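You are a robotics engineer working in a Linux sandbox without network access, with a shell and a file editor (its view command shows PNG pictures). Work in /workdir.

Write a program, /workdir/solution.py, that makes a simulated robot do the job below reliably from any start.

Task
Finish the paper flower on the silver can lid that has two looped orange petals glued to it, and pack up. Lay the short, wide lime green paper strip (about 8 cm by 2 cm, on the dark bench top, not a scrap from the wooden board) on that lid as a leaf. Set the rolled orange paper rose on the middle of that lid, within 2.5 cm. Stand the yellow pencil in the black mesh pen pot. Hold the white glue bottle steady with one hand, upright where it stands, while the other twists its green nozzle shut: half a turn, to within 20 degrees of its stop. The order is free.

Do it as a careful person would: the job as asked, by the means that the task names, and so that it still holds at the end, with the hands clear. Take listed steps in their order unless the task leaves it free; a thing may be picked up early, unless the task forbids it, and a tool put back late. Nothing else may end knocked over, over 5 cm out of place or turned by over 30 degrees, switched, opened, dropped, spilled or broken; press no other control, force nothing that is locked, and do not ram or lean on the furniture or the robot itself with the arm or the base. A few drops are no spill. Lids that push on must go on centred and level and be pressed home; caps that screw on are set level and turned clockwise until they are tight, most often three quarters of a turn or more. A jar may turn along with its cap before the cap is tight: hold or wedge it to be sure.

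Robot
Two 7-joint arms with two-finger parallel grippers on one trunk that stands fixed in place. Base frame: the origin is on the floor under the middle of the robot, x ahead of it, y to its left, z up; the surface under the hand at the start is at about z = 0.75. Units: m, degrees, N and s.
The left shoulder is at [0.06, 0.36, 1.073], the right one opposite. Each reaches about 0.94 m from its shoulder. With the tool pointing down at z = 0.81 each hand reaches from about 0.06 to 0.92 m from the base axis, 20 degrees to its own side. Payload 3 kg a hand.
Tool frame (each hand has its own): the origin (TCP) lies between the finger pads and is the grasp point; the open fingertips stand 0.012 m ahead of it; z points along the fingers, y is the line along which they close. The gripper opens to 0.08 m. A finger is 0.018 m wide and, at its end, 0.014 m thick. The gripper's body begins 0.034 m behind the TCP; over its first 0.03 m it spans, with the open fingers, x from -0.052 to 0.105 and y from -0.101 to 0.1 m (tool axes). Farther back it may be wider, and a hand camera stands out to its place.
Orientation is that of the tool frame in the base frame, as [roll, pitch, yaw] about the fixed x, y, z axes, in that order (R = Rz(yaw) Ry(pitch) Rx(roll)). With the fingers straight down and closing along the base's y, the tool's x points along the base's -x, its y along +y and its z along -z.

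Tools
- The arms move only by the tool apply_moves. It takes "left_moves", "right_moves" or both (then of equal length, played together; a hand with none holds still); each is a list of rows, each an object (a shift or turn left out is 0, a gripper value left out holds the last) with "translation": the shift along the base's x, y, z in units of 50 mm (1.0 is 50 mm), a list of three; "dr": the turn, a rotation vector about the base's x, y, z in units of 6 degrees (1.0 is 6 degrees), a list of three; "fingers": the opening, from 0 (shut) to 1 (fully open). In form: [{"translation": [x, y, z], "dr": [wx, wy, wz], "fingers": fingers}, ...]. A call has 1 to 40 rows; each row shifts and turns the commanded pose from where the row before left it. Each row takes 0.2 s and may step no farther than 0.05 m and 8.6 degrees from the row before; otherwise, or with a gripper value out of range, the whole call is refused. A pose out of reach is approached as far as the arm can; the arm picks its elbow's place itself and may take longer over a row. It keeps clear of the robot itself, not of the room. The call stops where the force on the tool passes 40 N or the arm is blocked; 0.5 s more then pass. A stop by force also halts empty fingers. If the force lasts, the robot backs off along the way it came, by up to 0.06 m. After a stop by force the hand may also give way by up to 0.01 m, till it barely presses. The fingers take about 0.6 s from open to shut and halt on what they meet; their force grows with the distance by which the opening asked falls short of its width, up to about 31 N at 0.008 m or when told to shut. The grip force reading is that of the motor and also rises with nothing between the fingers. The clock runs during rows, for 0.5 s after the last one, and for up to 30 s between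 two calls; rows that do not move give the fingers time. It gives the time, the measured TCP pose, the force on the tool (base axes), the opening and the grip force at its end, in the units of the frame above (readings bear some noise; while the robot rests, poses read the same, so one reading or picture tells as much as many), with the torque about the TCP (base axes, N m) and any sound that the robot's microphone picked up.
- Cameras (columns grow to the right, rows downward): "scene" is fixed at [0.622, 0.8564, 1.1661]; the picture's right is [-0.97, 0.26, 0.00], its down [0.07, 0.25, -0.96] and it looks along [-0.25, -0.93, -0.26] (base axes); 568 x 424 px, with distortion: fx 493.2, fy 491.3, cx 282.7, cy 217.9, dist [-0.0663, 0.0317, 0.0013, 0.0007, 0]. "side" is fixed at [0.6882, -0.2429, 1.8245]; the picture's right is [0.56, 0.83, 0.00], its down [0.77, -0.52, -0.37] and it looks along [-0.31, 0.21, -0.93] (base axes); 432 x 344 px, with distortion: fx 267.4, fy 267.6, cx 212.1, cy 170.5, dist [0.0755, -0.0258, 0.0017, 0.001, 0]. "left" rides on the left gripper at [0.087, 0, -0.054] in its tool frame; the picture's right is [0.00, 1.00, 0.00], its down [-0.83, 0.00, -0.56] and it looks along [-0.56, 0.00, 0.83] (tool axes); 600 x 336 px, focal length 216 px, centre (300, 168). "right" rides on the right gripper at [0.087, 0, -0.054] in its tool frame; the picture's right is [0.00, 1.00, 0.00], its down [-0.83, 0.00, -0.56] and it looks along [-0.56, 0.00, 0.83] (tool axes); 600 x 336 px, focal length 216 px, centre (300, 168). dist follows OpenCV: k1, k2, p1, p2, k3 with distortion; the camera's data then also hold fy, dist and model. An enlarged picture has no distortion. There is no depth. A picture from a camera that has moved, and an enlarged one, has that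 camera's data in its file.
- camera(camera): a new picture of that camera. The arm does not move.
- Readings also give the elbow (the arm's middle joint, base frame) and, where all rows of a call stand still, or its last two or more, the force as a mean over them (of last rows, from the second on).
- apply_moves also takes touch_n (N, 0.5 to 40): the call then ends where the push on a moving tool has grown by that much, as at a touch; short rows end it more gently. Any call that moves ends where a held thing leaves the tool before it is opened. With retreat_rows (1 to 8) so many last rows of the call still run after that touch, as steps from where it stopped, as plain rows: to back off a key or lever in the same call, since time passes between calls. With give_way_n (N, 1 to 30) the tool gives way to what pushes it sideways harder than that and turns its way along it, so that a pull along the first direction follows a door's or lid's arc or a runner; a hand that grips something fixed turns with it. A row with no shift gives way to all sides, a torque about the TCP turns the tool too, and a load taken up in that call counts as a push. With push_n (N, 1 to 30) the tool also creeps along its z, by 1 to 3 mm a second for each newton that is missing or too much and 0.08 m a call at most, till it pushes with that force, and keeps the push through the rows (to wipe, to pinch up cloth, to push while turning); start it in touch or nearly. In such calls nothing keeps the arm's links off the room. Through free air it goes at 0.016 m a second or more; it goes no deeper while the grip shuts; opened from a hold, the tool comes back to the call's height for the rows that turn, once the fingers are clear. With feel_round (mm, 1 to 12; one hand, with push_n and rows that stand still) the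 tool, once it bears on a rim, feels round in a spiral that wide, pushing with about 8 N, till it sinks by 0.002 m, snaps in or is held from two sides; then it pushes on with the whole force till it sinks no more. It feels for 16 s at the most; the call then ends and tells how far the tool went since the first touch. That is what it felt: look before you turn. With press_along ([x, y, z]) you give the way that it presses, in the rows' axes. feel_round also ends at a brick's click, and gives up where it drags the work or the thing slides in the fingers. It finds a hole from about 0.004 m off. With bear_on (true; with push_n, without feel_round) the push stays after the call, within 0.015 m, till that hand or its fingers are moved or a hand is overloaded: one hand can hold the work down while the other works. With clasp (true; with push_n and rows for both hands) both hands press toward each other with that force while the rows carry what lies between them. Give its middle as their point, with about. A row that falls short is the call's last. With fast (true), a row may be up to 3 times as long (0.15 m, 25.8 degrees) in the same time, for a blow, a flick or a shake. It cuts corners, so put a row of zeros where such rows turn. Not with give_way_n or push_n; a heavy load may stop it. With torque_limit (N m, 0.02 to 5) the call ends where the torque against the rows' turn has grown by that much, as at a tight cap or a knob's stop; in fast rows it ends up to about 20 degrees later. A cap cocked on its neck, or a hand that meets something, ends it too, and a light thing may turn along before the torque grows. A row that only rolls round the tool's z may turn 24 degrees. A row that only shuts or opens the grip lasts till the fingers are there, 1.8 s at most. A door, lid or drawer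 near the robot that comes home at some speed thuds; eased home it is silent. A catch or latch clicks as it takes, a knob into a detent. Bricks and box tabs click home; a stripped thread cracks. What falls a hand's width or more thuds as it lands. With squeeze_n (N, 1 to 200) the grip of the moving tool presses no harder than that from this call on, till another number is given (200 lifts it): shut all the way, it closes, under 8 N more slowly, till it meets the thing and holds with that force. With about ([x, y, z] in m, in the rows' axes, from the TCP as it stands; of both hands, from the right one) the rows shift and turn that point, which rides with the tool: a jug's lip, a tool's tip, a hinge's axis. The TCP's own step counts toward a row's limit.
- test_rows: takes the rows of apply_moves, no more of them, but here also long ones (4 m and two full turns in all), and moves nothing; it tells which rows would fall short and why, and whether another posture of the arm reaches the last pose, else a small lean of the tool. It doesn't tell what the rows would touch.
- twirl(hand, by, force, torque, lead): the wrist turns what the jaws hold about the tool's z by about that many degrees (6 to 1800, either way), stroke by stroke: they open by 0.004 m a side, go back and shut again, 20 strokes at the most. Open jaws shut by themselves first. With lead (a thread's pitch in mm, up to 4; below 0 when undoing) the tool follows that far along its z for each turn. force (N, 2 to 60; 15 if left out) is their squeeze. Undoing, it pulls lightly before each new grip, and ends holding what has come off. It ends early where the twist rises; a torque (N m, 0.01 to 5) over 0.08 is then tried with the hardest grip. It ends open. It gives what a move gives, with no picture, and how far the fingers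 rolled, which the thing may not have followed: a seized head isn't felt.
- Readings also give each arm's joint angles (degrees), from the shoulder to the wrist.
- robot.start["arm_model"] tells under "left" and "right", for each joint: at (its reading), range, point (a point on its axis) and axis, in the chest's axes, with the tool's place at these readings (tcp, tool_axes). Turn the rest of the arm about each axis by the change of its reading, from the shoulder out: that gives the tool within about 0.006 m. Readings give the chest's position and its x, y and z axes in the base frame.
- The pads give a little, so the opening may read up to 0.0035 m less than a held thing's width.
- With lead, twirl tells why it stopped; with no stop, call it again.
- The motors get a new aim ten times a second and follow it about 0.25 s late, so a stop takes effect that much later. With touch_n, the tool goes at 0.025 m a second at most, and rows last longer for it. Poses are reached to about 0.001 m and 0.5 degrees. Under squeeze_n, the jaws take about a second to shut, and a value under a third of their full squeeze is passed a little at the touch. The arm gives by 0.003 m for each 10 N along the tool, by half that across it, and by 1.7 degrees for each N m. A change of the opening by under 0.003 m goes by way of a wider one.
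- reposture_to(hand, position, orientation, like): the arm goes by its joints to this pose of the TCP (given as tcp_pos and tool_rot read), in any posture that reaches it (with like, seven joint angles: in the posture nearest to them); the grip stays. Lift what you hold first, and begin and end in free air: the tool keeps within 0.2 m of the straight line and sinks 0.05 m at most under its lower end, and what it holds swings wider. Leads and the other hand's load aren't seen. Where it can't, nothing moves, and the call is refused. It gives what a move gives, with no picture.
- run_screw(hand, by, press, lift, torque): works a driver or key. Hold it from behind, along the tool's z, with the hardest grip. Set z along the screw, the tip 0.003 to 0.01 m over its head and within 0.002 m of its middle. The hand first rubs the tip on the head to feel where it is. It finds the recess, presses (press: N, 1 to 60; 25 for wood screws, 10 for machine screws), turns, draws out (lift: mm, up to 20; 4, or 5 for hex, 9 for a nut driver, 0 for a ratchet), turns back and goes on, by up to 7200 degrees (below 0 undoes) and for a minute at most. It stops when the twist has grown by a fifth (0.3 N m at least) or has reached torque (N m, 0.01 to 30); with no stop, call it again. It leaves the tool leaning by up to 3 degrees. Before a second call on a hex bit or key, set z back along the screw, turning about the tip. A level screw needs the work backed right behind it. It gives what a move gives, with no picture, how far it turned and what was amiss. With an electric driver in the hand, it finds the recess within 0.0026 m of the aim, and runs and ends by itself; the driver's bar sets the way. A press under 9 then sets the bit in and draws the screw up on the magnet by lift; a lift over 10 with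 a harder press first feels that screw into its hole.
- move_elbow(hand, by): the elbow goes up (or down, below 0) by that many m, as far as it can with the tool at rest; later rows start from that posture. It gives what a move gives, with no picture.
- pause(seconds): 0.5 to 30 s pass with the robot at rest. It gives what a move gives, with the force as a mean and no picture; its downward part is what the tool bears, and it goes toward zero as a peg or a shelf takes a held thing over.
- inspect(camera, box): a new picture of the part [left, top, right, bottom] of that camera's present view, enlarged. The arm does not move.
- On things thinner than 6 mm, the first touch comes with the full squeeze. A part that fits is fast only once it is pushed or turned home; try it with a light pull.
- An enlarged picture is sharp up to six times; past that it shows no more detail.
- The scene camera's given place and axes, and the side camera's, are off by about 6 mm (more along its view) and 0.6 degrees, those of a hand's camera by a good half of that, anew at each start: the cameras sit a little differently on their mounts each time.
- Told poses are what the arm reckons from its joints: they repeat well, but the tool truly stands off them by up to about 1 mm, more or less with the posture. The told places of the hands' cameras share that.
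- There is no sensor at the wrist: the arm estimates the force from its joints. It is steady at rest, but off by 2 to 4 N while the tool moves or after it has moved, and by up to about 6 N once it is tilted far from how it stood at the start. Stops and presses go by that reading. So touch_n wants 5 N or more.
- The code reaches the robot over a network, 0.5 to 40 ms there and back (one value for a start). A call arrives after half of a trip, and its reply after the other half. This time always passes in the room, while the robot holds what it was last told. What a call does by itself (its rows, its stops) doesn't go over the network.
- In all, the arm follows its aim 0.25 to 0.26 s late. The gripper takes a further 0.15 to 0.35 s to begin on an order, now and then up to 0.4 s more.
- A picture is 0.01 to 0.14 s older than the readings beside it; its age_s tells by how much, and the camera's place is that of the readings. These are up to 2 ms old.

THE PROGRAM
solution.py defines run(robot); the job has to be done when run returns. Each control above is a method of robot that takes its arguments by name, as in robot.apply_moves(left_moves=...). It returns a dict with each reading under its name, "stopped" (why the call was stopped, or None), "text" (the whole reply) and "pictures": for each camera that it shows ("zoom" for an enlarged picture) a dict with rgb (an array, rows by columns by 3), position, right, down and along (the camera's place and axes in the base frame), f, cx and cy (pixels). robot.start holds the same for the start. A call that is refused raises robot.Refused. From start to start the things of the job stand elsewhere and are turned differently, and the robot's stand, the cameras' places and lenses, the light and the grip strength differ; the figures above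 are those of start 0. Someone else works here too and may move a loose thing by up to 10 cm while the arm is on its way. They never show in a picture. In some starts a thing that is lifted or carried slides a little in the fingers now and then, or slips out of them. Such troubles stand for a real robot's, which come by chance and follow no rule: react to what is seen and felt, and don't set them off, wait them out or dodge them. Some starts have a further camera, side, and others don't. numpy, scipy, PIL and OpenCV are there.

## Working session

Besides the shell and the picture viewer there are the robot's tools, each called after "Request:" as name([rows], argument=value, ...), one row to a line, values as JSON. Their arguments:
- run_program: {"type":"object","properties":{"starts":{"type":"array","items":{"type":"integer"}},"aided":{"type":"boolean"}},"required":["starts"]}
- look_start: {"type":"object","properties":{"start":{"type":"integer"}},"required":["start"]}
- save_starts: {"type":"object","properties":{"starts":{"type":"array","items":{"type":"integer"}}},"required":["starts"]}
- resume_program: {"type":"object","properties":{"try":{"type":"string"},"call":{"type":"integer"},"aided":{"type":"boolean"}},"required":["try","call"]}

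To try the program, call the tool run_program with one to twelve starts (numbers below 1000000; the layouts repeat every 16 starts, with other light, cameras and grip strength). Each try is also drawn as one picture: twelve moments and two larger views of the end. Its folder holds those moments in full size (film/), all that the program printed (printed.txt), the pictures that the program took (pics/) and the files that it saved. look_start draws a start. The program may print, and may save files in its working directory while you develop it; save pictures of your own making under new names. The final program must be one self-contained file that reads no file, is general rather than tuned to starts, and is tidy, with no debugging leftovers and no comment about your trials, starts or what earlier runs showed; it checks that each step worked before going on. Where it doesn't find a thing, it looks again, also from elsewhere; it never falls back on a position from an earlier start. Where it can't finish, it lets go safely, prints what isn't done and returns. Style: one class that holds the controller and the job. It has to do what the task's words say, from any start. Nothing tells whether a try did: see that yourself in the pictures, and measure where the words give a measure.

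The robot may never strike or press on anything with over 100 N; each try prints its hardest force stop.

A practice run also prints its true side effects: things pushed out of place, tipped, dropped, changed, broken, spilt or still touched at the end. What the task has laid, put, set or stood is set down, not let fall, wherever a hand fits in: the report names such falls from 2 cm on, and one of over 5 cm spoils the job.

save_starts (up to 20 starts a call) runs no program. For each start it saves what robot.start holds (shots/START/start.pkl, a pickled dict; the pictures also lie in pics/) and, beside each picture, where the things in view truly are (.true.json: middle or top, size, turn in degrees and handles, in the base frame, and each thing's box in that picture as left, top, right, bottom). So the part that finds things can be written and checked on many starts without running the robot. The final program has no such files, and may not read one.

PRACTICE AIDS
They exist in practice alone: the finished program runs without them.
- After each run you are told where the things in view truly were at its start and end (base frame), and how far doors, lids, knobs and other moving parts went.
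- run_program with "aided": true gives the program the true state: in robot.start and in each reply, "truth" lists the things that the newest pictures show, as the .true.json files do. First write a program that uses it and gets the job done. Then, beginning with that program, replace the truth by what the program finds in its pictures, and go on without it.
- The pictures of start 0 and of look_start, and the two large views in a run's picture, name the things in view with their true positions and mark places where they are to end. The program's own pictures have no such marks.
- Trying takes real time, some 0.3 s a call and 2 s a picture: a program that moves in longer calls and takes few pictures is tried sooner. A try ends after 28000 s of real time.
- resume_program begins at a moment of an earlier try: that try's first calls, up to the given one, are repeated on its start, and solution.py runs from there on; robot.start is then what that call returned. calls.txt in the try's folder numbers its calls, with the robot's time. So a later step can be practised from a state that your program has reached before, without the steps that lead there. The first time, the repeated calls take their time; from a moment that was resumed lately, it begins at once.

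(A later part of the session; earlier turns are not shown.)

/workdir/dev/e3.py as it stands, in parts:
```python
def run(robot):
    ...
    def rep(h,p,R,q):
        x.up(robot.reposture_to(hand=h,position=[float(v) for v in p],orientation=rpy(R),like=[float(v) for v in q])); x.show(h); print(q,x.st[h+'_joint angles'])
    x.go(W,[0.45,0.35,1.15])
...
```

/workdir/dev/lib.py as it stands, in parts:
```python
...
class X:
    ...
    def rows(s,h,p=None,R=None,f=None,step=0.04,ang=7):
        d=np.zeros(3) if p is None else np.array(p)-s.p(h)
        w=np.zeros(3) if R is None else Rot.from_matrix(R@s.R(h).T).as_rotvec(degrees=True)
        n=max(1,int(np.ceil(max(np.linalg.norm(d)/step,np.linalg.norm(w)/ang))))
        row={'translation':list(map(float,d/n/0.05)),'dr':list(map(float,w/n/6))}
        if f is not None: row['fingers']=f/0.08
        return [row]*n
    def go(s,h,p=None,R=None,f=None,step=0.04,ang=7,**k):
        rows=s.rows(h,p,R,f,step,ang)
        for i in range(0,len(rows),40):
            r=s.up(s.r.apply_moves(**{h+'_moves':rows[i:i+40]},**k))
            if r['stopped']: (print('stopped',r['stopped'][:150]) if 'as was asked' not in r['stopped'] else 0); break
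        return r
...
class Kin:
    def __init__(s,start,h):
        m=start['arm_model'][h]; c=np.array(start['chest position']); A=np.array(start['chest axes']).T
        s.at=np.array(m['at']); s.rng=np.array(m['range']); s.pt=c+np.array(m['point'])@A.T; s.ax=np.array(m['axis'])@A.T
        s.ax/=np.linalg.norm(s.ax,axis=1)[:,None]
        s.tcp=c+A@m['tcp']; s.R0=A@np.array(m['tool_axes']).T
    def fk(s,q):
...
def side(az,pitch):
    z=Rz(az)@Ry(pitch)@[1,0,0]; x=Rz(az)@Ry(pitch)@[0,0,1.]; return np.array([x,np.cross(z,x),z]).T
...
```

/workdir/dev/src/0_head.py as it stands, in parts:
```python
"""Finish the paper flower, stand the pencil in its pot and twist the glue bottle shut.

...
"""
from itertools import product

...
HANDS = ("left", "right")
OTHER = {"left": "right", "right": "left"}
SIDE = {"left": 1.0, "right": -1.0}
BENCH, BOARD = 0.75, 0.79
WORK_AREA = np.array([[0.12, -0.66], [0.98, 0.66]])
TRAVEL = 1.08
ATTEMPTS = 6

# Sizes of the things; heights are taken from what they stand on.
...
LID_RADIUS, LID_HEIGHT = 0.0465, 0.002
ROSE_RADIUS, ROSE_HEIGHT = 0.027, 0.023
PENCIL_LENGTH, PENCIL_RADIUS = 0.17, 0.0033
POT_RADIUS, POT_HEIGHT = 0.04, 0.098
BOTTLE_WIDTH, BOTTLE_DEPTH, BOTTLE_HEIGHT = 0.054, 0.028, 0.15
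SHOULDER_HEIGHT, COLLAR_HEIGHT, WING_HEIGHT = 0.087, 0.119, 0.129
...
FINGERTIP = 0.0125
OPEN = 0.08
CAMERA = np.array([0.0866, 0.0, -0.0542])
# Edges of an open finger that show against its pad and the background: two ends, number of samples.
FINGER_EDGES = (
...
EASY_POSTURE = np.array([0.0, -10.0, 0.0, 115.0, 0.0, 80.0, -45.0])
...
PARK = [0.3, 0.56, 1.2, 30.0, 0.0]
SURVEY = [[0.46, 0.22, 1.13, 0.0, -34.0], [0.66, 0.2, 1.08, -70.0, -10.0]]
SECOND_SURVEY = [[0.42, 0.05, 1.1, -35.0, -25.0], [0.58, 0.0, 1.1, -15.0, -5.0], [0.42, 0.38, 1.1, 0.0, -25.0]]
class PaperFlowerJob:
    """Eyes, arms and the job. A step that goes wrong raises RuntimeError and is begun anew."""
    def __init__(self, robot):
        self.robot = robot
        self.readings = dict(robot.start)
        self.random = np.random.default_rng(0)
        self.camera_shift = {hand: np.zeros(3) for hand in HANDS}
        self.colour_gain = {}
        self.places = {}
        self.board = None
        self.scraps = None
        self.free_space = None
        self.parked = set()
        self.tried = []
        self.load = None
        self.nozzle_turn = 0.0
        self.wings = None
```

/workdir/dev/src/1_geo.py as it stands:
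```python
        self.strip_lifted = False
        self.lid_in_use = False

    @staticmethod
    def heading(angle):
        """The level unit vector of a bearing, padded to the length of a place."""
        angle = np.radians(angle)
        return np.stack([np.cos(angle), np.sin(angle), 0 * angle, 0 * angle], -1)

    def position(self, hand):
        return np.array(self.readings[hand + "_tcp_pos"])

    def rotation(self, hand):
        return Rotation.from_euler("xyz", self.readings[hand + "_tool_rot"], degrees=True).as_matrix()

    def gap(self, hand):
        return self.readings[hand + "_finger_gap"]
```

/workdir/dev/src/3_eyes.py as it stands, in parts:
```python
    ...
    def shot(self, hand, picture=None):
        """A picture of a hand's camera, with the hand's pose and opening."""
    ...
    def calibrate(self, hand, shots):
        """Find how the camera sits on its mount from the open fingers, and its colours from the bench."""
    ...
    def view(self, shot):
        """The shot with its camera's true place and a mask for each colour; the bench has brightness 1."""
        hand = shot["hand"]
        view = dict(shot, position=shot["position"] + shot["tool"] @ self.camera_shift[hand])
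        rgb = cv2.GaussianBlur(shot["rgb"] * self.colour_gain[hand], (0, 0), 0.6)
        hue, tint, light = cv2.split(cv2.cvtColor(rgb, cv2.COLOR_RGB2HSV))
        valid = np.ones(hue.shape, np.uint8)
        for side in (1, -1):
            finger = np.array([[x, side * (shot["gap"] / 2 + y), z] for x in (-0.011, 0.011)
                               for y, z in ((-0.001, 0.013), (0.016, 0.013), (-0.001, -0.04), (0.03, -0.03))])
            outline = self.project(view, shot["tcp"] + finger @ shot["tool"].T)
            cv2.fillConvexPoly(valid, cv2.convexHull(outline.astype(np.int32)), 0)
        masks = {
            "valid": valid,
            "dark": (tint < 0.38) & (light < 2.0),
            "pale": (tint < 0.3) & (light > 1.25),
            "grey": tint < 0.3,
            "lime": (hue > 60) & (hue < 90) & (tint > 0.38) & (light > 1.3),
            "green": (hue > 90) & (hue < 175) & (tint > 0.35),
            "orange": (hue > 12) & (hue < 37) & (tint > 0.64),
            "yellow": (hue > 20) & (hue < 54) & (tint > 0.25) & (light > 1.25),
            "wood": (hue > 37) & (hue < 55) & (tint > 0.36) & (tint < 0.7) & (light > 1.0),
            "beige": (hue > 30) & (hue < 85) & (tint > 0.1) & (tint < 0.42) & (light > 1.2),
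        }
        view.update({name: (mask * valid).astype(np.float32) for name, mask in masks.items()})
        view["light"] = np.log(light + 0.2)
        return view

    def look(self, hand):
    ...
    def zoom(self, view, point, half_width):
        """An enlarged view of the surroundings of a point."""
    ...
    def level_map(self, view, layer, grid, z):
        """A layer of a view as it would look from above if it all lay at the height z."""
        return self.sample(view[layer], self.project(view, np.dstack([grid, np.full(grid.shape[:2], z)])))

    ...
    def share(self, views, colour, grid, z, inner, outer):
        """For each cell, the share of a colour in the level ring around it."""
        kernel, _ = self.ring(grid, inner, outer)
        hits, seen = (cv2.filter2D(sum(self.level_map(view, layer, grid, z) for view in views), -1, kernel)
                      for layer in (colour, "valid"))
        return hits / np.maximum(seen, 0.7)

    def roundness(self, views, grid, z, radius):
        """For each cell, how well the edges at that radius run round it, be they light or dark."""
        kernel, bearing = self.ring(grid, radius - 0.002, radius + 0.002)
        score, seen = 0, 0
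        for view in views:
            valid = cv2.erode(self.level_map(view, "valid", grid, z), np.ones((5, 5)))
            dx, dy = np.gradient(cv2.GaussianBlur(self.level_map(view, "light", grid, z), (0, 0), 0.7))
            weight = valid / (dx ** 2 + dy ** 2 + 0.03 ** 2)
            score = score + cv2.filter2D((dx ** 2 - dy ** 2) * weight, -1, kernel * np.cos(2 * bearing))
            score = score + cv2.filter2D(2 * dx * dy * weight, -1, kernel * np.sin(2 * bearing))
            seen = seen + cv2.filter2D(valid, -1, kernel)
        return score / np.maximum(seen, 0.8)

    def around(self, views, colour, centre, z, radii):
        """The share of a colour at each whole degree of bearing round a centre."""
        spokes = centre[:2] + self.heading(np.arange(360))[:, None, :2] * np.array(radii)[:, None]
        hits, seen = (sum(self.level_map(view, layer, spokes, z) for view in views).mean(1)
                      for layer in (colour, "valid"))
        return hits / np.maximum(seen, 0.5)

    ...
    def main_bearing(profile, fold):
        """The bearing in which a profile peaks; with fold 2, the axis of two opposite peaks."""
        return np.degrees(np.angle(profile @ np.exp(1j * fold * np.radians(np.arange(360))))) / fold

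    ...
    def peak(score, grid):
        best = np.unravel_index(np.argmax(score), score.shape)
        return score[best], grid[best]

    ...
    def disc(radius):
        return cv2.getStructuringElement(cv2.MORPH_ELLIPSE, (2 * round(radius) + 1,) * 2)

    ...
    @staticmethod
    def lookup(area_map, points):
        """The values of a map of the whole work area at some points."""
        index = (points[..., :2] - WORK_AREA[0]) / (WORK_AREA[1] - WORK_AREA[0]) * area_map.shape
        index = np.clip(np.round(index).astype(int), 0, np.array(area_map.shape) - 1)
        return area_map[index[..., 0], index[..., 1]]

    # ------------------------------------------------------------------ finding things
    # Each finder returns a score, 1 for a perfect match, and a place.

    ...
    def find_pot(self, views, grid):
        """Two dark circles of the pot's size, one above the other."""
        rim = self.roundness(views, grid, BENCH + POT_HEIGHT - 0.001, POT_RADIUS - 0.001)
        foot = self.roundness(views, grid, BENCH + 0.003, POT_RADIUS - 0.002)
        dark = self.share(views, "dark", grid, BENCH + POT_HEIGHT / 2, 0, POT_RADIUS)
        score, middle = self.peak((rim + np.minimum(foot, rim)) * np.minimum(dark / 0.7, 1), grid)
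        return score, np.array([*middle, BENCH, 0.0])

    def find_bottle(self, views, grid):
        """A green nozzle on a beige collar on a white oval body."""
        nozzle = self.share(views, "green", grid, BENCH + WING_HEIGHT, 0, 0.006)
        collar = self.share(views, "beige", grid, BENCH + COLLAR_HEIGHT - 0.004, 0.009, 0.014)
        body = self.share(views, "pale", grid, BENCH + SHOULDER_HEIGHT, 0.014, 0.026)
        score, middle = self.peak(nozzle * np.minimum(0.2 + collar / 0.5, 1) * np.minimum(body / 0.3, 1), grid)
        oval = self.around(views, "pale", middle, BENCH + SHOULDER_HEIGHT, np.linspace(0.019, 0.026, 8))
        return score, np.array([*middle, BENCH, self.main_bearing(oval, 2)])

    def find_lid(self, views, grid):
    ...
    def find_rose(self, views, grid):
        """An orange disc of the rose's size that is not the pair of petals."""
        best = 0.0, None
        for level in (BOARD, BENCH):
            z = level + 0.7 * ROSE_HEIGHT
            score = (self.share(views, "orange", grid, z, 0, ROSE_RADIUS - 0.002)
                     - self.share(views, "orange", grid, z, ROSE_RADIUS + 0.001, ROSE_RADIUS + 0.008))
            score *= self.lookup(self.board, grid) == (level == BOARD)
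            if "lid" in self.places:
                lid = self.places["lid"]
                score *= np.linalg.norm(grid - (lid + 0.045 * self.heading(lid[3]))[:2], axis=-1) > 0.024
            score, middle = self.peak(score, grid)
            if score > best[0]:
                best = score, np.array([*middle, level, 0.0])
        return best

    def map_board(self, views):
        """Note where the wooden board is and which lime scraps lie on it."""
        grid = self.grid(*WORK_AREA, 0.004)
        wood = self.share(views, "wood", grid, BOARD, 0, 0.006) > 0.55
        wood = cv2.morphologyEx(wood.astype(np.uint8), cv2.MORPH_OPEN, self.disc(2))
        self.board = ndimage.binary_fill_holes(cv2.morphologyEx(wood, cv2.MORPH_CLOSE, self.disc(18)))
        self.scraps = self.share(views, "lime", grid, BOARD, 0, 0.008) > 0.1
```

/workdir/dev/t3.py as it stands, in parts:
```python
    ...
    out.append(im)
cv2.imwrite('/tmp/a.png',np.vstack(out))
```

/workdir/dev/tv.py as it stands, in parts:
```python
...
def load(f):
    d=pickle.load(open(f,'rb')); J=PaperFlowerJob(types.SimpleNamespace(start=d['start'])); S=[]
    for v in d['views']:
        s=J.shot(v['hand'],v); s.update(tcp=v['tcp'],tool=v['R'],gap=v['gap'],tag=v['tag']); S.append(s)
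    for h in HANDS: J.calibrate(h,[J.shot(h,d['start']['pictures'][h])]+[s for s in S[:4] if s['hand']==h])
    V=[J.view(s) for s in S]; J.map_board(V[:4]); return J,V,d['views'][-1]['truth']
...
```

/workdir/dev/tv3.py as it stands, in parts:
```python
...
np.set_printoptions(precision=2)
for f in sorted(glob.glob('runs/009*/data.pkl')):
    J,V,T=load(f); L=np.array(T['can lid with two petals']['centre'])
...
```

```bash
cd /workdir && rm dev/src/1_geo.py && python - <<'E'
import re
p='dev/src/3_eyes.py'; s=open(p).read()
s=s.replace('''        masks = {
            "valid": valid,''','''        light /= np.clip(np.median(light[(tint < 0.3) & (light < 2.5)]), 0.8, 1.8)
        masks = {
            "valid": valid,''')
s=s.replace('"pale": (tint < 0.3) & (light > 1.25)','"pale": (tint < 0.3) & (light > 1.4)')
s=s.replace('''        view["light"] = np.log(light + 0.2)
''','''        view["light"] = np.log(light + 0.2)
        view["white"] = view["grey"] * np.minimum(light, 2.5)
''')
s=s.replace('self.heading(np.arange(360))[:, None, :2]','self.heading(np.arange(360))[:, None]')
s=s.replace('(lid + 0.045 * self.heading(lid[3]))[:2]','lid[:2] - 0.045 * self.heading(lid[3])').replace('grid - lid[:2] - 0.045','grid - lid[:2] - 0.045')
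s=s.replace('''        score, middle = self.peak(nozzle * np.minimum(0.2 + collar / 0.5, 1) * np.minimum(body / 0.3, 1), grid)
        oval = self.around(views, "pale", middle, BENCH + SHOULDER_HEIGHT, np.linspace(0.019, 0.026, 8))
        return score, np.array([*middle, BENCH, self.main_bearing(oval, 2)])
''','''        nozzle -= 2 * self.share(views, "green", grid, BENCH + WING_HEIGHT, 0.016, 0.024)
        score, middle = self.peak(nozzle * np.minimum(0.2 + collar / 0.5, 1) * np.minimum(body / 0.25, 1), grid)
        return score, np.array([*middle, BENCH, self.places["bottle"][3] if "bottle" in self.places else 0.0])

    def measure_bottle(self, view):
        """From right above: the middle of the collar, the axis of the body and that of the nozzle's wings."""
        middle = self.places["bottle"][:2]
        views = [self.zoom(view, np.array([*middle, BENCH + COLLAR_HEIGHT]), 0.034)]
        grid = self.grid(middle - 0.025, middle + 0.025, 0.00025)
        collar = self.share(views, "beige", grid, BENCH + COLLAR_HEIGHT, 0.01, BOTTLE_DEPTH / 2)
        _, middle = self.peak(self.roundness(views, grid, BENCH + COLLAR_HEIGHT, BOTTLE_DEPTH / 2, 0.0004) * collar, grid)
        body = self.around(views, "white", middle, BENCH + SHOULDER_HEIGHT, np.linspace(0.019, 0.026, 8))
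        wings = self.around(views, "green", middle, BENCH + WING_HEIGHT, np.linspace(0.0078, 0.0094, 8))
        wings *= np.roll(wings, 180)
        if wings.max() < 0.2:
            raise RuntimeError("the nozzle's wings do not show")
        return middle, self.main_bearing(np.minimum(body, np.roll(body, 180)), 2), self.main_bearing(wings, 2)
''')
s=s.replace('''    def roundness(self, views, grid, z, radius):''','''    def roundness(self, views, grid, z, radius, slack):''').replace('radius - 0.002, radius + 0.002','radius - slack, radius + slack')
s=s.replace('POT_RADIUS - 0.001)','POT_RADIUS - 0.001, 0.002)').replace('BENCH + 0.003, POT_RADIUS - 0.002)','BENCH + 0.003, POT_RADIUS - 0.002, 0.002)')
s=s[:s.index('    def map_board')]
s+='''    def update(self, name, views, near=None):
        """Find a thing in the views, anywhere or near a point, and note its place. True if it shows."""
        finder, least = {
            "lid": (self.find_lid, 0.55), "rose": (self.find_rose, 0.6), "strip": (self.find_strip, 0.55),
            "pencil": (self.find_pencil, 0.6), "pot": (self.find_pot, 0.7), "bottle": (self.find_bottle, 0.45),
        }[name]
        grid = self.grid(*WORK_AREA, 0.002) if near is None else self.grid(near - 0.15, near + 0.15, 0.001)
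        score, place = finder(views, grid)
        if score < least:
            return False
        if name in self.places and name in ("strip", "pencil"):
            place[3] = self.nearest(place[3], self.places[name][3], 180)
        self.places[name] = place
        return True

    def confirm(self, name, hand, slack=0.015):
        """Look at a thing again and correct its place; give up the move if it is gone or far off."""
        view, before = self.look(hand), self.places[name]
        if not self.update(name, [view], before[:2]):
            del self.places[name]
            raise RuntimeError(f"the {name} is not where it was")
        change = self.places[name] - before
        if np.linalg.norm(change[:3]) > slack or abs(change[3]) > 20:
            raise RuntimeError(f"the {name} has moved")
        return view

    def tour(self, stations):
        """Shots from the stations, by one hand after the other."""
        shots = []
        for hand in HANDS:
            route = [self.mirrored(station, hand) for station in stations]
            self.begin([(hand,)], lambda _: route, OPEN)
            for station in route:
                self.move(hand, station, gap=OPEN)
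                shots.append(self.shot(hand))
        return shots

    def locate(self, *names):
        """Search for those of the things whose place is not known, from more than one side if need be."""
        for stations in (SURVEY, SECOND_SURVEY):
            if any(name not in self.places for name in names):
                views = [self.view(shot) for shot in self.tour(stations)]
                for name in names:
                    if name not in self.places:
                        self.update(name, views)
        for name in names:
            if name not in self.places:
                raise RuntimeError(f"the {name} is nowhere to be seen")

    def survey(self):
        """Set the cameras right, map the bench and find the things of the job."""
        if self.free_space is not None:
            return
        shots = self.first_shots + self.tour(SURVEY)
        for hand in HANDS:
            self.calibrate(hand, [shot for shot in shots if shot["hand"] == hand])
        views = [self.view(shot) for shot in shots]
        self.map_board(views)
        for name in ("lid", "rose", "strip", "pencil", "pot", "bottle"):
            self.update(name, views[len(self.first_shots):])
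        self.map_clutter(views)

    def map_board(self, views):
        """Note where the wooden board is and which lime scraps lie on it."""
        grid = self.grid(*WORK_AREA, 0.004)
        wood = self.share(views, "wood", grid, BOARD, 0, 0.006) > 0.55
        wood = cv2.morphologyEx(wood.astype(np.uint8), cv2.MORPH_OPEN, self.disc(2))
        self.board = ndimage.binary_fill_holes(cv2.morphologyEx(wood, cv2.MORPH_CLOSE, self.disc(18)))
        self.scraps = self.share(views, "lime", grid, BOARD, 0, 0.008) > 0.1

    def map_clutter(self, views):
        """Space is free where a camera saw bare bench or board through it; note how far the rest is."""
        grid = self.grid(*WORK_AREA, VOXEL)
        heights = BENCH + VOXEL * np.arange(1, 18)
        free = np.zeros(grid.shape[:2] + heights.shape, bool)
        for view in views:
            rough = cv2.blur(np.abs(view["light"] - cv2.blur(view["light"], (5, 5))), (5, 5)) > 0.06
            bare = {"bench": cv2.morphologyEx(view["dark"] * ~rough, cv2.MORPH_OPEN, self.disc(5)),
                    "wood": cv2.morphologyEx(view["wood"], cv2.MORPH_OPEN, self.disc(2))}
            for layer, z in enumerate(heights):
                for surface in ("bench", "wood") if z > BOARD else ("bench",):
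                    free[..., layer] |= self.level_map({**view, **bare}, surface, grid, z) > 0.5
        for name, (x, y, level, _) in self.places.items():
            free[np.linalg.norm(grid - [x, y], axis=-1) < 0.06] |= heights > level
        free[grid[..., 0] < 0.2] = True
        self.free_space = ndimage.distance_transform_edt(np.logical_or.accumulate(free, axis=-1), VOXEL)
'''
s=s.replace('np.array(area_map.shape) - 1','np.array(area_map.shape[:2]) - 1')
s=s.replace('''    def lookup(area_map, points):
        """The values of a map of the whole work area at some points."""
        index = (points[..., :2] - WORK_AREA[0]) / (WORK_AREA[1] - WORK_AREA[0]) * area_map.shape
        index = np.clip(np.round(index).astype(int), 0, np.array(area_map.shape[:2]) - 1)
        return area_map[index[..., 0], index[..., 1]]
''','''    def lookup(area_map, points):
        """The values of a level or solid map of the whole work area at some points."""
        index = (points[..., :2] - WORK_AREA[0]) / (WORK_AREA[1] - WORK_AREA[0]) * area_map.shape[:2]
        if area_map.ndim == 3:
            index = np.concatenate([index, (points[..., 2:] - BENCH) / VOXEL - 1], -1)
        index = np.clip(np.round(index).astype(int), 0, np.array(area_map.shape) - 1)
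        return area_map[tuple(np.moveaxis(index, -1, 0))]
''')
open(p,'w').write(s)
p='dev/src/0_head.py'; s=open(p).read()
s=s.replace('ATTEMPTS = 6\n','VOXEL = 0.01\nATTEMPTS = 8\n')
s=s[:s.index('        self.robot = robot')]+'''        self.robot = robot
        self.readings = dict(robot.start)
        self.random = np.random.default_rng(0)
        self.first_shots = [self.shot(hand, robot.start["pictures"][hand]) for hand in HANDS]
        self.camera_shift = {}
        self.colour_gain = {}
        self.board = self.scraps = self.free_space = None
        self.places = {}
        self.parked = set()
        self.gripping = set()
        self.tried = []
        self.way_back = None
        self.strip_lifted = self.lid_in_use = self.pencil_lifted = False
        self.wings_when_open = None
        self.nozzle_turn = 0.0
'''
open(p,'w').write(s)
E
cat > dev/src/1_job.py <<'E'

    # ------------------------------------------------------------------ the job

    def run(self):
        steps = {
            "twist the glue nozzle shut": self.shut_glue,
            "lay the strip on the lid": self.lay_strip,
            "set the rose on the lid": self.set_rose,
            "stand the pencil in the pot": self.stand_pencil,
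        }
        undone = [what for what, step in steps.items() if not self.attempt(what, step)]
        self.attempt("take the hands away", lambda: [self.park(hand) for hand in HANDS])
        print("Not done: " + "; ".join(undone) if undone else "All done.")

    def attempt(self, what, step):
        """Try a step until it has checked its own result, letting go safely after each setback."""
        self.tried = []
        for _ in range(ATTEMPTS):
            try:
                self.survey()
                step()
                return True
            except (RuntimeError, self.robot.Refused) as setback:
                print(f"Could not yet {what}: {setback}")
                self.let_go()
        return False

    def shut_glue(self):
        self.locate("bottle")
        self.read_nozzle(self.look_down_on("bottle"))
        if self.nozzle_turn > 168:
            return
        holder, quarter, flip = self.plan_glue()
        twister = OTHER[holder]
        for station in self.holding(holder, quarter)[:2]:
            self.move(holder, station, gap=OPEN)
        self.begin([(twister, quarter, flip)], self.twisting, 0.034, "bottle", beside=self.joints(holder))
        self.move(twister, self.twisting(twister, quarter, flip)[0], gap=0.034)
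        self.read_nozzle(self.confirm("bottle", twister))
        _, before, hold = self.holding(holder, quarter)
        self.move(holder, before, hold, step=0.012)
        width = BOTTLE_DEPTH if quarter % 180 == 0 else BOTTLE_WIDTH
        if abs(self.grip(holder, 12) - width) > 0.007:
            raise RuntimeError("the hand does not have the bottle")
        self.read_nozzle(self.confirm("bottle", twister), held=True)
        for _ in range(4):
            self.stroke(twister, quarter, flip)
            self.read_nozzle(self.confirm("bottle", twister), held=True)
            if self.nozzle_turn > 173:
                break
        self.withdraw(holder, rise=False)
        self.read_nozzle(self.confirm("bottle", twister))
        self.withdraw(twister)
        self.park(twister)
        self.withdraw(holder)
        if self.nozzle_turn < 168:
            raise RuntimeError("the nozzle is short of its stop")

    def holding(self, _hand, quarter):
        """The way to a level grip on the bottle's body, along or across its wide side."""
        x, y, _, axis = self.places["bottle"]
        ahead = self.heading(axis + quarter)
        grip = [x, y] - (0.003 if quarter % 180 == 0 else 0.0) * ahead
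        pose = [axis + quarter + 180, -84]
        return [[*(grip - 0.06 * ahead), BENCH + 0.2, *pose], [*(grip - 0.06 * ahead), BENCH + 0.062, *pose],
                [*grip, BENCH + 0.057, *pose]]

    def twisting(self, _hand, quarter, flip):
        """A look at the nozzle and one clockwise stroke on it that clears the holding hand's camera."""
        x, y, _, axis = self.places["bottle"]
        yaw, half = axis + quarter + 180 + flip, min(47, (188 - self.nozzle_turn) / 2)
        above, grip = BENCH + 0.185, BENCH + WING_HEIGHT + 0.006
        return [self.overhead([x, y], BENCH + 0.31, yaw), [x, y, above + 0.02, yaw + half, 0],
                [x, y, grip, yaw + half, 0], [x, y, grip, yaw - half, 0], [x, y, above + 0.02, yaw - half, 0]]

    def plan_glue(self):
        """Choose the holding hand and its side together with the twisting hand's stroke, and bring it in."""
        plans = []
        holds = list(product(HANDS, (0, 90, 180, 270)))
        for cost, (holder, quarter), postures in self.rank(holds, self.holding, OPEN, "bottle", each=1):
            twists = [(OTHER[holder], quarter, flip) for flip in (0, 180)]
            for more, (_, _, flip), _ in self.rank(twists, self.twisting, 0.034, "bottle", beside=postures[-1], each=1):
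                plans.append((cost + more + flip / 90, holder, quarter, flip))
        if not plans:
            raise RuntimeError("there is no room for both hands at the bottle")
        _, holder, quarter, flip = min(plans)
        self.begin([(holder, quarter)], self.holding, OPEN, "bottle")
        return holder, quarter, flip

    def stroke(self, hand, quarter, flip):
        look, above, first, last, away = self.twisting(hand, quarter, flip)
        self.move(hand, above, gap=0.034)
        self.move(hand, first, step=0.015)
        if not 0.011 < self.grip(hand, 10) < 0.023:
            raise RuntimeError("the fingers do not have the nozzle")
        self.move(hand, last, turn=5)
        self.release(hand, 0.034)
        self.move(hand, away, look)

    def read_nozzle(self, view, held=False):
        """Note the bottle's exact place and how far its nozzle has turned; a held bottle keeps its axis."""
        middle, axis, wings = self.measure_bottle(view)
        bottle = self.places["bottle"]
        bottle[:2] = middle
        if not held:
            bottle[3] = self.nearest(axis, bottle[3], 180)
        if self.wings_when_open is None:
            self.wings_when_open = bottle[3] - wings
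        self.nozzle_turn = self.nearest(bottle[3] - wings - self.wings_when_open, self.nozzle_turn + 50, 180)

    def lay_strip(self):
        self.locate("lid", "strip")
        if self.distance("strip", "lid") < 0.038:
            return
        if self.room_to_pinch(self.places["strip"]) < 0.008:
            self.drag_strip_free()

        def route(_hand, across, height):
            (x, y, level, axis), lid = self.places["strip"], self.places["lid"]
            spot = lid[:2] - 0.027 * self.heading(lid[3])
            yaw, end_yaw = axis + across, self.nearest(lid[3], axis + across)
            return [[x, y, level + 0.18, yaw, 0], [x, y, level + 0.055, yaw, 0], [x, y, level + FINGERTIP, yaw, 0],
                    [x, y, height, yaw, 0], [*spot, height, end_yaw, 0], [*spot, BOARD + 0.06, end_yaw, 0],
                    [*spot, BOARD + LID_HEIGHT + FINGERTIP, end_yaw, 0]]

        option = self.approach("strip", product(HANDS, (90, -90), (0.87, 0.94)), route, 0.02)
        hand, stations = option[0], route(*option)
        self.touch_down(hand, stations[2])
        self.apply(hand, [{}, {}], push_n=4)
        if self.grip(hand, 200) < 0.0006:
            self.apply(hand, [{"translation": [0, 0, 0.1]}])
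            raise RuntimeError("the pinch missed the strip")
        self.strip_lifted = True
        self.carry("strip", hand, stations[2:5], 0.0005)
        self.aim_at("lid", hand, lambda: route(*option)[4:6])
        self.touch_down(hand, self.relative_to("lid", stations[6], route(*option)[6]))
        self.apply(hand, [{"translation": [0, 0, 0.03]}])
        self.lid_in_use = True
        self.put_down("strip", hand, 0.014)
        self.check_on_lid("strip", hand, 0.038)

    def room_to_pinch(self, strip):
        x, y, level, axis = strip
        pinches = np.array([[x, y, level + FINGERTIP, axis + across, 0] for across in (90, -90)])
        return self.room(self.placed(self.hand_points(), pinches)).min(-1).max()

    def drag_strip_free(self):
        """Slide the strip away by one end, under the shut fingertips, where a neighbour leaves no room."""
        def route(_hand, end, swing, yaw, lean):
            x, y, level, axis = self.places["strip"]
            press = [x, y] + 0.03 * self.heading(axis + end)
            goal = press + 0.11 * self.heading(axis + end + swing)
            z = level + self.tip_depth(lean)
            return [[*press, z + 0.17, yaw, lean], [*press, z + 0.05, yaw, lean], [*press, z, yaw, lean],
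                    [*goal, z, yaw, lean], [*goal, z + 0.17, yaw, lean]]

        strip = self.places["strip"]
        pulls = [(end, swing) for end, swing in product((0, 180), (0, -40, 40))
                 if self.room_to_pinch(strip + [*(0.11 * self.heading(strip[3] + end + swing)), 0, 0]) > 0.015]
        options = [(hand, *pull, yaw, lean)
                   for hand, pull, yaw, lean in product(HANDS, pulls, range(0, 360, 30), (0, 25))]
        option = self.begin(options, route, 0.0, "strip")
        hand, stations = option[0], route(*option)
        self.move(hand, *stations[:2], gap=0.0)
        self.touch_down(hand, stations[2])
        goal = [*stations[3][:2], *self.station(hand)[2:]]
        self.apply(hand, self.rows(hand, [goal], 0.006, 5), push_n=4, press_along=[0, 0, -1])
        self.move(hand, stations[4])
        self.withdraw(hand)
        self.look_down_on("strip", 0.15)
        if self.room_to_pinch(self.places["strip"]) < 0.008:
            raise RuntimeError("the strip is still hemmed in")

    def set_rose(self):
        self.locate("lid", "rose")
        if self.distance("rose", "lid") < 0.018:
            return

        def route(_hand, yaw, height):
            (x, y, level, _), lid = self.places["rose"], self.places["lid"]
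            spot, end_yaw = lid[:2] + 0.001 * self.heading(lid[3]), self.nearest(lid[3], yaw)
            return [[x, y, level + 0.17, yaw, 0], [x, y, level + 0.07, yaw, 0], [x, y, level + 0.016, yaw, 0],
                    [x, y, height, yaw, 0], [*spot, height, end_yaw, 0], [*spot, BOARD + 0.07, end_yaw, 0],
                    [*spot, BOARD + LID_HEIGHT + 0.0165, end_yaw, 0]]

        option = self.approach("rose", product(HANDS, range(-180, 180, 20), (0.87, 0.94)), route, OPEN)
        hand, stations = option[0], route(*option)
        self.move(hand, stations[2], step=0.012)
        if not 0.035 < self.grip(hand, 5) < 0.062:
            raise RuntimeError("the fingers do not have the rose")
        self.carry("rose", hand, stations[2:5], 0.03)
        self.aim_at("lid", hand, lambda: route(*option)[4:6])
        self.lower(hand, route(*option)[6])
        self.lid_in_use = True
        self.put_down("rose", hand, self.gap(hand) + 0.016)
        self.check_on_lid("rose", hand, 0.018)

    def check_on_lid(self, name, hand, within):
        x, y, _, yaw, _ = self.station(hand)
        self.move(hand, [x, y, BOARD + 0.16, yaw, 0])
        view = self.confirm("lid", hand)
        if not self.update(name, [view], self.places["lid"][:2]) or self.distance(name, "lid") > within:
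            raise RuntimeError(f"the {name} is not in its place on the lid")

    def stand_pencil(self):
        self.locate("pot")
        if self.pencil_lifted and self.pencil_in_pot():
            return
        self.locate("pencil")
        lean, end_lean, reach = 12, -56, PENCIL_LENGTH / 2 + 0.055
        height = self.tip_depth(lean)
        foot = self.orientation([0, 0, 0, 0, lean]).T @ [reach, 0, PENCIL_RADIUS - height]

        def route(_hand, flip, turn):
            (x, y, _, axis), pot = self.places["pencil"], self.places["pot"]
            yaw, end_yaw = axis + flip, axis + flip + turn
            grip = [x, y] - (reach - PENCIL_LENGTH / 2) * self.heading(yaw)
            end = [*(pot[:2] + 0.014 * self.heading(end_yaw)), BENCH + 0.004]
            end = end - self.orientation([0, 0, 0, end_yaw, end_lean]) @ foot
            aside = end[:2] + 0.15 * self.heading(end_yaw)
            return [[*grip, BENCH + 0.19, yaw, lean], [*grip, BENCH + 0.07, yaw, lean],
                    [*grip, BENCH + height, yaw, lean], [*grip, BENCH + 0.2, yaw, lean],
                    [*aside, end[2] + 0.17, end_yaw, end_lean], [*end[:2], end[2] + 0.13, end_yaw, end_lean],
                    [*end, end_yaw, end_lean]]

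        options = product(HANDS, (0, 180), range(-150, 151, 30))
        option = self.approach("pencil", options, route, 0.03, load=np.linspace(0, 1, 8)[:, None] * foot)
        hand, stations = option[0], route(*option)
        self.touch_down(hand, stations[2])
        self.apply(hand, [{"translation": [0, 0, 0.012]}])
        if not 0.002 < self.grip(hand, 25) < 0.01:
            raise RuntimeError("the fingers do not have the pencil")
        self.pencil_lifted = True
        self.carry("pencil", hand, stations[2:5], 0.002)
        self.aim_at("pot", hand, lambda: route(*option)[4:6])
        self.lower(hand, route(*option)[6])
        self.put_down("pencil", hand, 0.03)
        if not self.pencil_in_pot():
            raise RuntimeError("the pencil does not stand in the pot")

    def pencil_in_pot(self):
        """Seen from two sides, the pencil has to be inside the pot and to stick out of it."""
        views = [self.look_down_on("pot")]
        hand = views[0]["hand"]
        here = self.station(hand)
        for bearing in (here[3] + 60, here[3] - 60):
            self.move(hand, here + [*(0.07 * self.heading(bearing + 180)), 0, 0, 0])
            views.append(self.look(hand))
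        middle = self.places["pot"][:2]
        grid = self.grid(middle - 0.07, middle + 0.07, 0.001)
        radius = np.linalg.norm(grid - middle, axis=-1)

        def crosses(z, within):
            yellow = [cv2.dilate(self.level_map(view, "yellow", grid, z), self.disc(2)) for view in views]
            return np.min(yellow, axis=0)[radius < within].max() > 0.5

        return crosses(BENCH + POT_HEIGHT - 0.01, POT_RADIUS) and crosses(BENCH + POT_HEIGHT + 0.01, 0.06)

    # ------------------------------------------------------------------ picking and placing

    def look_down_on(self, name, slack=0.15):
        """Bring a camera right above a thing and correct its place."""
        def route(_hand, yaw):
            return [self.overhead(self.places[name][:2], BENCH + 0.32, yaw)]

        for _ in range(2):
            before = self.places[name][:2]
            hand, yaw = self.begin(product(HANDS, range(0, 360, 30)), route, OPEN)
            self.move(hand, *route(hand, yaw), gap=OPEN)
            view = self.confirm(name, hand, slack)
            if np.linalg.norm(self.places[name][:2] - before) < 0.015:
                break
        return view

    def approach(self, name, options, route, gap, load=()):
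        """Choose a way to carry a thing and go to just above it, looking again while coming near."""
        option = self.begin(options, route, gap, name, load)
        for leg in (0, 1):
            self.move(option[0], route(*option)[leg], gap=gap)
            self.confirm(name, option[0])
        return option

    def carry(self, name, hand, stations, least_gap):
        """Take a gripped thing from the first station along the others."""
        self.way_back = name, hand, stations[1], self.station(hand), least_gap
        self.move(hand, stations[1], step=0.015)
        self.move(hand, *stations[2:], step=0.025)
        if self.gap(hand) < least_gap:
            raise RuntimeError(f"the {name} slipped out of the fingers")

    def aim_at(self, name, hand, stations):
        """Follow the last stations toward a goal, which is looked at again on the way."""
        self.confirm(name, hand, slack=0.15)
        self.move(hand, *stations(), step=0.02)

    def put_down(self, name, hand, gap):
        self.release(hand, gap)
        self.way_back = None
        self.places.pop(name, None)
        self.back_off(hand)

    def let_go(self):
        """Put back what is being carried, and take both hands up empty."""
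        if self.way_back:
            name, hand, above, origin, least_gap = self.way_back
            self.way_back = None
            self.places.pop(name, None)
            if self.gap(hand) >= least_gap:
                with suppress(RuntimeError, self.robot.Refused):
                    self.move(hand, self.station(hand) + [0, 0, 0.1, 0, 0], above)
                    self.lower(hand, origin)
        for hand in sorted(HANDS, key=lambda each: -self.position(each)[2]):
            with suppress(RuntimeError, self.robot.Refused):
                self.withdraw(hand)

    def distance(self, first, second):
        return np.linalg.norm(self.places[first][:2] - self.places[second][:2])
E
cat > dev/src/2_arms.py <<'E'

    # ------------------------------------------------------------------ moving

    def position(self, hand):
        return np.array(self.readings[hand + "_tcp_pos"])

    def rotation(self, hand):
        return Rotation.from_euler("xyz", self.readings[hand + "_tool_rot"], degrees=True).as_matrix()

    def gap(self, hand):
        return self.readings[hand + "_finger_gap"]

    def joints(self, hand):
        return np.array(self.readings[hand + "_joint angles"])

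    def station(self, hand):
        tool = self.rotation(hand)
        yaw = np.degrees(np.arctan2(-tool[0, 1], tool[1, 1]))
        lean = np.degrees(np.arctan2(tool[:2, 2] @ self.heading(yaw), -tool[2, 2]))
        return np.array([*self.position(hand), yaw, lean])

    def rows(self, hand, stations, step, turn):
        """The rows that lead from where the hand is through the stations."""
        rows, last, tool = [], self.station(hand), self.rotation(hand)
        for station in stations:
            station = np.array([*station[:3], self.nearest(station[3], last[3]), station[4]])
            change = station - last
            count = int(max(np.linalg.norm(change[:3]) / step, np.linalg.norm(change[3:]) / turn)) + 1
            for following in self.orientation(np.linspace(last, station, count + 1)[1:]):
                spin = Rotation.from_matrix(following @ tool.T).as_rotvec(degrees=True)
                rows.append({"translation": (change[:3] / count / 0.05).tolist(), "dr": (spin / 6).tolist()})
                tool = following
            last = station
        return rows

    def apply(self, hand, rows, **options):
        """Play rows. True if an awaited touch ended them; any other stop is a setback."""
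        self.parked.discard(hand)
        for first in range(0, len(rows), 40):
            reply = self.robot.apply_moves(**{hand + "_moves": rows[first:first + 40]}, **options)
            self.readings.update(reply)
            if reply["stopped"] and "touch_n" in options and "as was asked" in reply["stopped"]:
                return True
            if reply["stopped"]:
                raise RuntimeError(reply["stopped"])
        return False

    def move(self, hand, *stations, gap=None, step=0.035, turn=7):
        rows = self.rows(hand, stations, step, turn)
        if gap is not None:
            rows[0]["fingers"] = gap / OPEN
            rows += [{}] * (4 - len(rows))
        self.apply(hand, rows)
        if np.linalg.norm(self.position(hand) - stations[-1][:3]) > 0.006:
            raise RuntimeError(f"the {hand} hand fell short")

    def lower(self, hand, station, beyond=0.0):
        """Go down to a station, the last stretch gently; a touch near it ends the way. True at a touch."""
        self.move(hand, np.add(station, [0, 0, 0.01, 0, 0]), step=0.012)
        goal = np.subtract(station, [0, 0, beyond, 0, 0])
        for _ in range(3):
            if not self.apply(hand, self.rows(hand, [goal], 0.002, 5), touch_n=5.5):
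                return False
            if self.position(hand)[2] < station[2] + 0.003:
                break
        return True

    def touch_down(self, hand, station):
        if not self.lower(hand, station, 0.006) or self.position(hand)[2] > station[2] + 0.004:
            raise RuntimeError("the fingertips did not meet the surface where it should be")

    def grip(self, hand, force):
        self.gripping.add(hand)
        self.apply(hand, [{"fingers": 0.0}] * 2, squeeze_n=force)
        return self.gap(hand)

    def release(self, hand, gap):
        self.apply(hand, [{"fingers": min(gap / OPEN, 1.0)}])
        self.gripping.discard(hand)

    def back_off(self, hand):
        """Draw the fingers straight back from what was between them."""
        self.move(hand, self.station(hand) - [*(0.06 * self.rotation(hand)[:, 2]), 0, 0], step=0.015)

    def withdraw(self, hand, rise=True):
        """Open the hand, draw it back and take it up to where it can travel."""
        if hand in self.gripping:
            self.release(hand, self.gap(hand) + 0.016)
            self.back_off(hand)
        here = self.station(hand)
        if rise and here[2] < TRAVEL - 0.01:
            self.move(hand, [*here[:2], max(here[2], 0.95), *here[3:]], self.aloft(hand, here))

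    def reposture(self, hand, station, posture):
        self.withdraw(hand)
        self.parked.discard(hand)
        angles = Rotation.from_matrix(self.orientation(station)).as_euler("xyz", degrees=True)
        reply = self.robot.reposture_to(hand=hand, position=[float(value) for value in station[:3]],
                                        orientation=angles.tolist(), like=posture.tolist())
        self.readings.update(reply)
        if reply["stopped"]:
            raise RuntimeError(reply["stopped"])

    def park(self, hand):
        if hand not in self.parked:
            station = np.array([self.mirrored(PARK, hand)])
            self.reposture(hand, station[0], self.solve(hand, station, EASY_POSTURE[None], 40)[0][0])
            self.parked.add(hand)

    def begin(self, options, route, gap, target=None, load=(), beside=None):
        """Take the best of the options whose route the arm can follow, and go up to its beginning."""
        for _, option, postures in self.rank(options, route, gap, target, load, beside)[:8]:
            hand, stations = option[0], route(*option)
            if beside is None:
                self.park(OTHER[hand])
            try:
                self.reposture(hand, self.aloft(hand, stations[0]), postures[0])
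            except self.robot.Refused:
                with suppress(self.robot.Refused):
                    self.park(hand)
                continue
            trial = self.robot.test_rows(**{hand + "_moves": self.rows(hand, stations, 0.1, 25)})
            self.tried.append((target, option))
            if f"{hand} hand would fall short" not in trial:
                return option
        raise RuntimeError("no hand has a clear way there")

    # ------------------------------------------------------------------ planning

    @staticmethod
    def heading(angle):
        return np.stack([np.cos(np.radians(angle)), np.sin(np.radians(angle))], -1)

    @staticmethod
    def nearest(angle, reference, period=360):
        return reference + (angle - reference + period / 2) % period - period / 2

    @staticmethod
    def mirrored(station, hand):
        return np.multiply(station, [1, SIDE[hand], 1, SIDE[hand], 1])

    @staticmethod
    def orientation(stations):
        stations = np.asarray(stations, float)
        turns = Rotation.from_euler("ZY", stations[..., 3:].reshape(-1, 2) * [1, -1], degrees=True)
        return (turns.as_matrix() * [-1, 1, -1]).reshape(stations.shape[:-1] + (3, 3))

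    @staticmethod
    def tip_depth(lean):
        """How far the fingertips reach below the TCP."""
        return FINGERTIP * np.cos(np.radians(lean)) + 0.009 * abs(np.sin(np.radians(lean)))

    def overhead(self, point, height, yaw):
        """The station that has the camera at a height right above a point."""
        pose = [yaw, -14]
        return [*([*point, height] - self.orientation([0, 0, 0, *pose]) @ CAMERA), *pose]

    def aloft(self, hand, station):
        """The station at travelling height above another, drawn in where the arm would be stretched."""
        shoulder = np.array(self.robot.start["arm_model"][hand]["point"][0][:2])
        reach = station[:2] - shoulder
        point = shoulder + reach * min(1, 0.62 / np.linalg.norm(reach))
        return np.array([*point, max(TRAVEL, station[2]), *station[3:]])

    def forward(self, hand, postures):
        """TCP, tool axes, joint points and joint axes for a batch of postures."""
        model, chest = self.robot.start["arm_model"][hand], self.robot.start
        turn = np.tile(np.transpose(chest["chest axes"]), (len(postures), 1, 1))
        shift = np.tile(chest["chest position"], (len(postures), 1))
        points, axes = [], []
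        for point, axis, angles in zip(model["point"], model["axis"], np.radians(postures - model["at"]).T):
            points.append(turn @ point + shift)
            axes.append(turn @ axis)
            turn = turn @ Rotation.from_rotvec(np.outer(angles, axis)).as_matrix()
            shift = points[-1] - turn @ point
        tool = turn @ np.transpose(model["tool_axes"])
        return turn @ model["tcp"] + shift, tool, np.stack(points, 1), np.stack(axes, 1)

    def solve(self, hand, stations, postures, rounds):
        """Move each posture to its station by damped least squares; also gives what is left to go."""
        low, high = np.transpose(self.robot.start["arm_model"][hand]["range"]) + [[3], [-3]]
        tools = self.orientation(stations)
        for _ in range(rounds):
            tcp, tool, points, axes = self.forward(hand, postures)
            spin = Rotation.from_matrix(tools @ tool.transpose(0, 2, 1)).as_rotvec()
            error = np.concatenate([stations[:, :3] - tcp, 0.3 * spin], 1)
            effect = np.concatenate([np.cross(axes, tcp[:, None] - points), 0.3 * axes], 2)
            damped = effect.transpose(0, 2, 1) @ effect + 0.001 * np.eye(6)
            change = np.degrees(effect @ np.linalg.solve(damped, error[..., None]))[..., 0]
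            change /= np.maximum(1, np.abs(change).max(1, keepdims=True) / 20)
            postures = np.clip(postures + change, low, high)
        return postures, np.linalg.norm(error, axis=1)

    def arm_points(self, hand, postures):
        """The middles of balls that cover the forearm and the wrist."""
        points = self.forward(hand, postures)[2]
        along = np.linspace(0, 1, 6)[:, None]
        return np.concatenate([points[:, 3:4] * (1 - along) + points[:, 4:5] * along, points[:, 6:]], 1)

    @staticmethod
    def hand_points():
        """Points on the gripper's body, its box, its camera and the wrist, in the tool frame."""
        span = np.linspace(-0.102, 0.102, 13)
        body = [*product((-0.019, 0, 0.019), span, (-0.037,)), *product((-0.019, 0.019), span, (-0.07, -0.1))]
        box = list(product((-0.035, -0.052), (-0.016, 0, 0.016), (-0.048, -0.083)))
        camera = [(x, y, z) for y in (-0.02, 0, 0.02)
                  for x, z in ((0.098, -0.052), (0.11, -0.071), (0.075, -0.067), (0.048, -0.08))]
        wrist = [(0.045 * np.cos(angle), 0.045 * np.sin(angle), z)
                 for angle in np.radians(range(0, 360, 30)) for z in (-0.11, -0.16, -0.21)]
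        return np.array(body + box + camera + wrist)

    @staticmethod
    def finger_points(gap):
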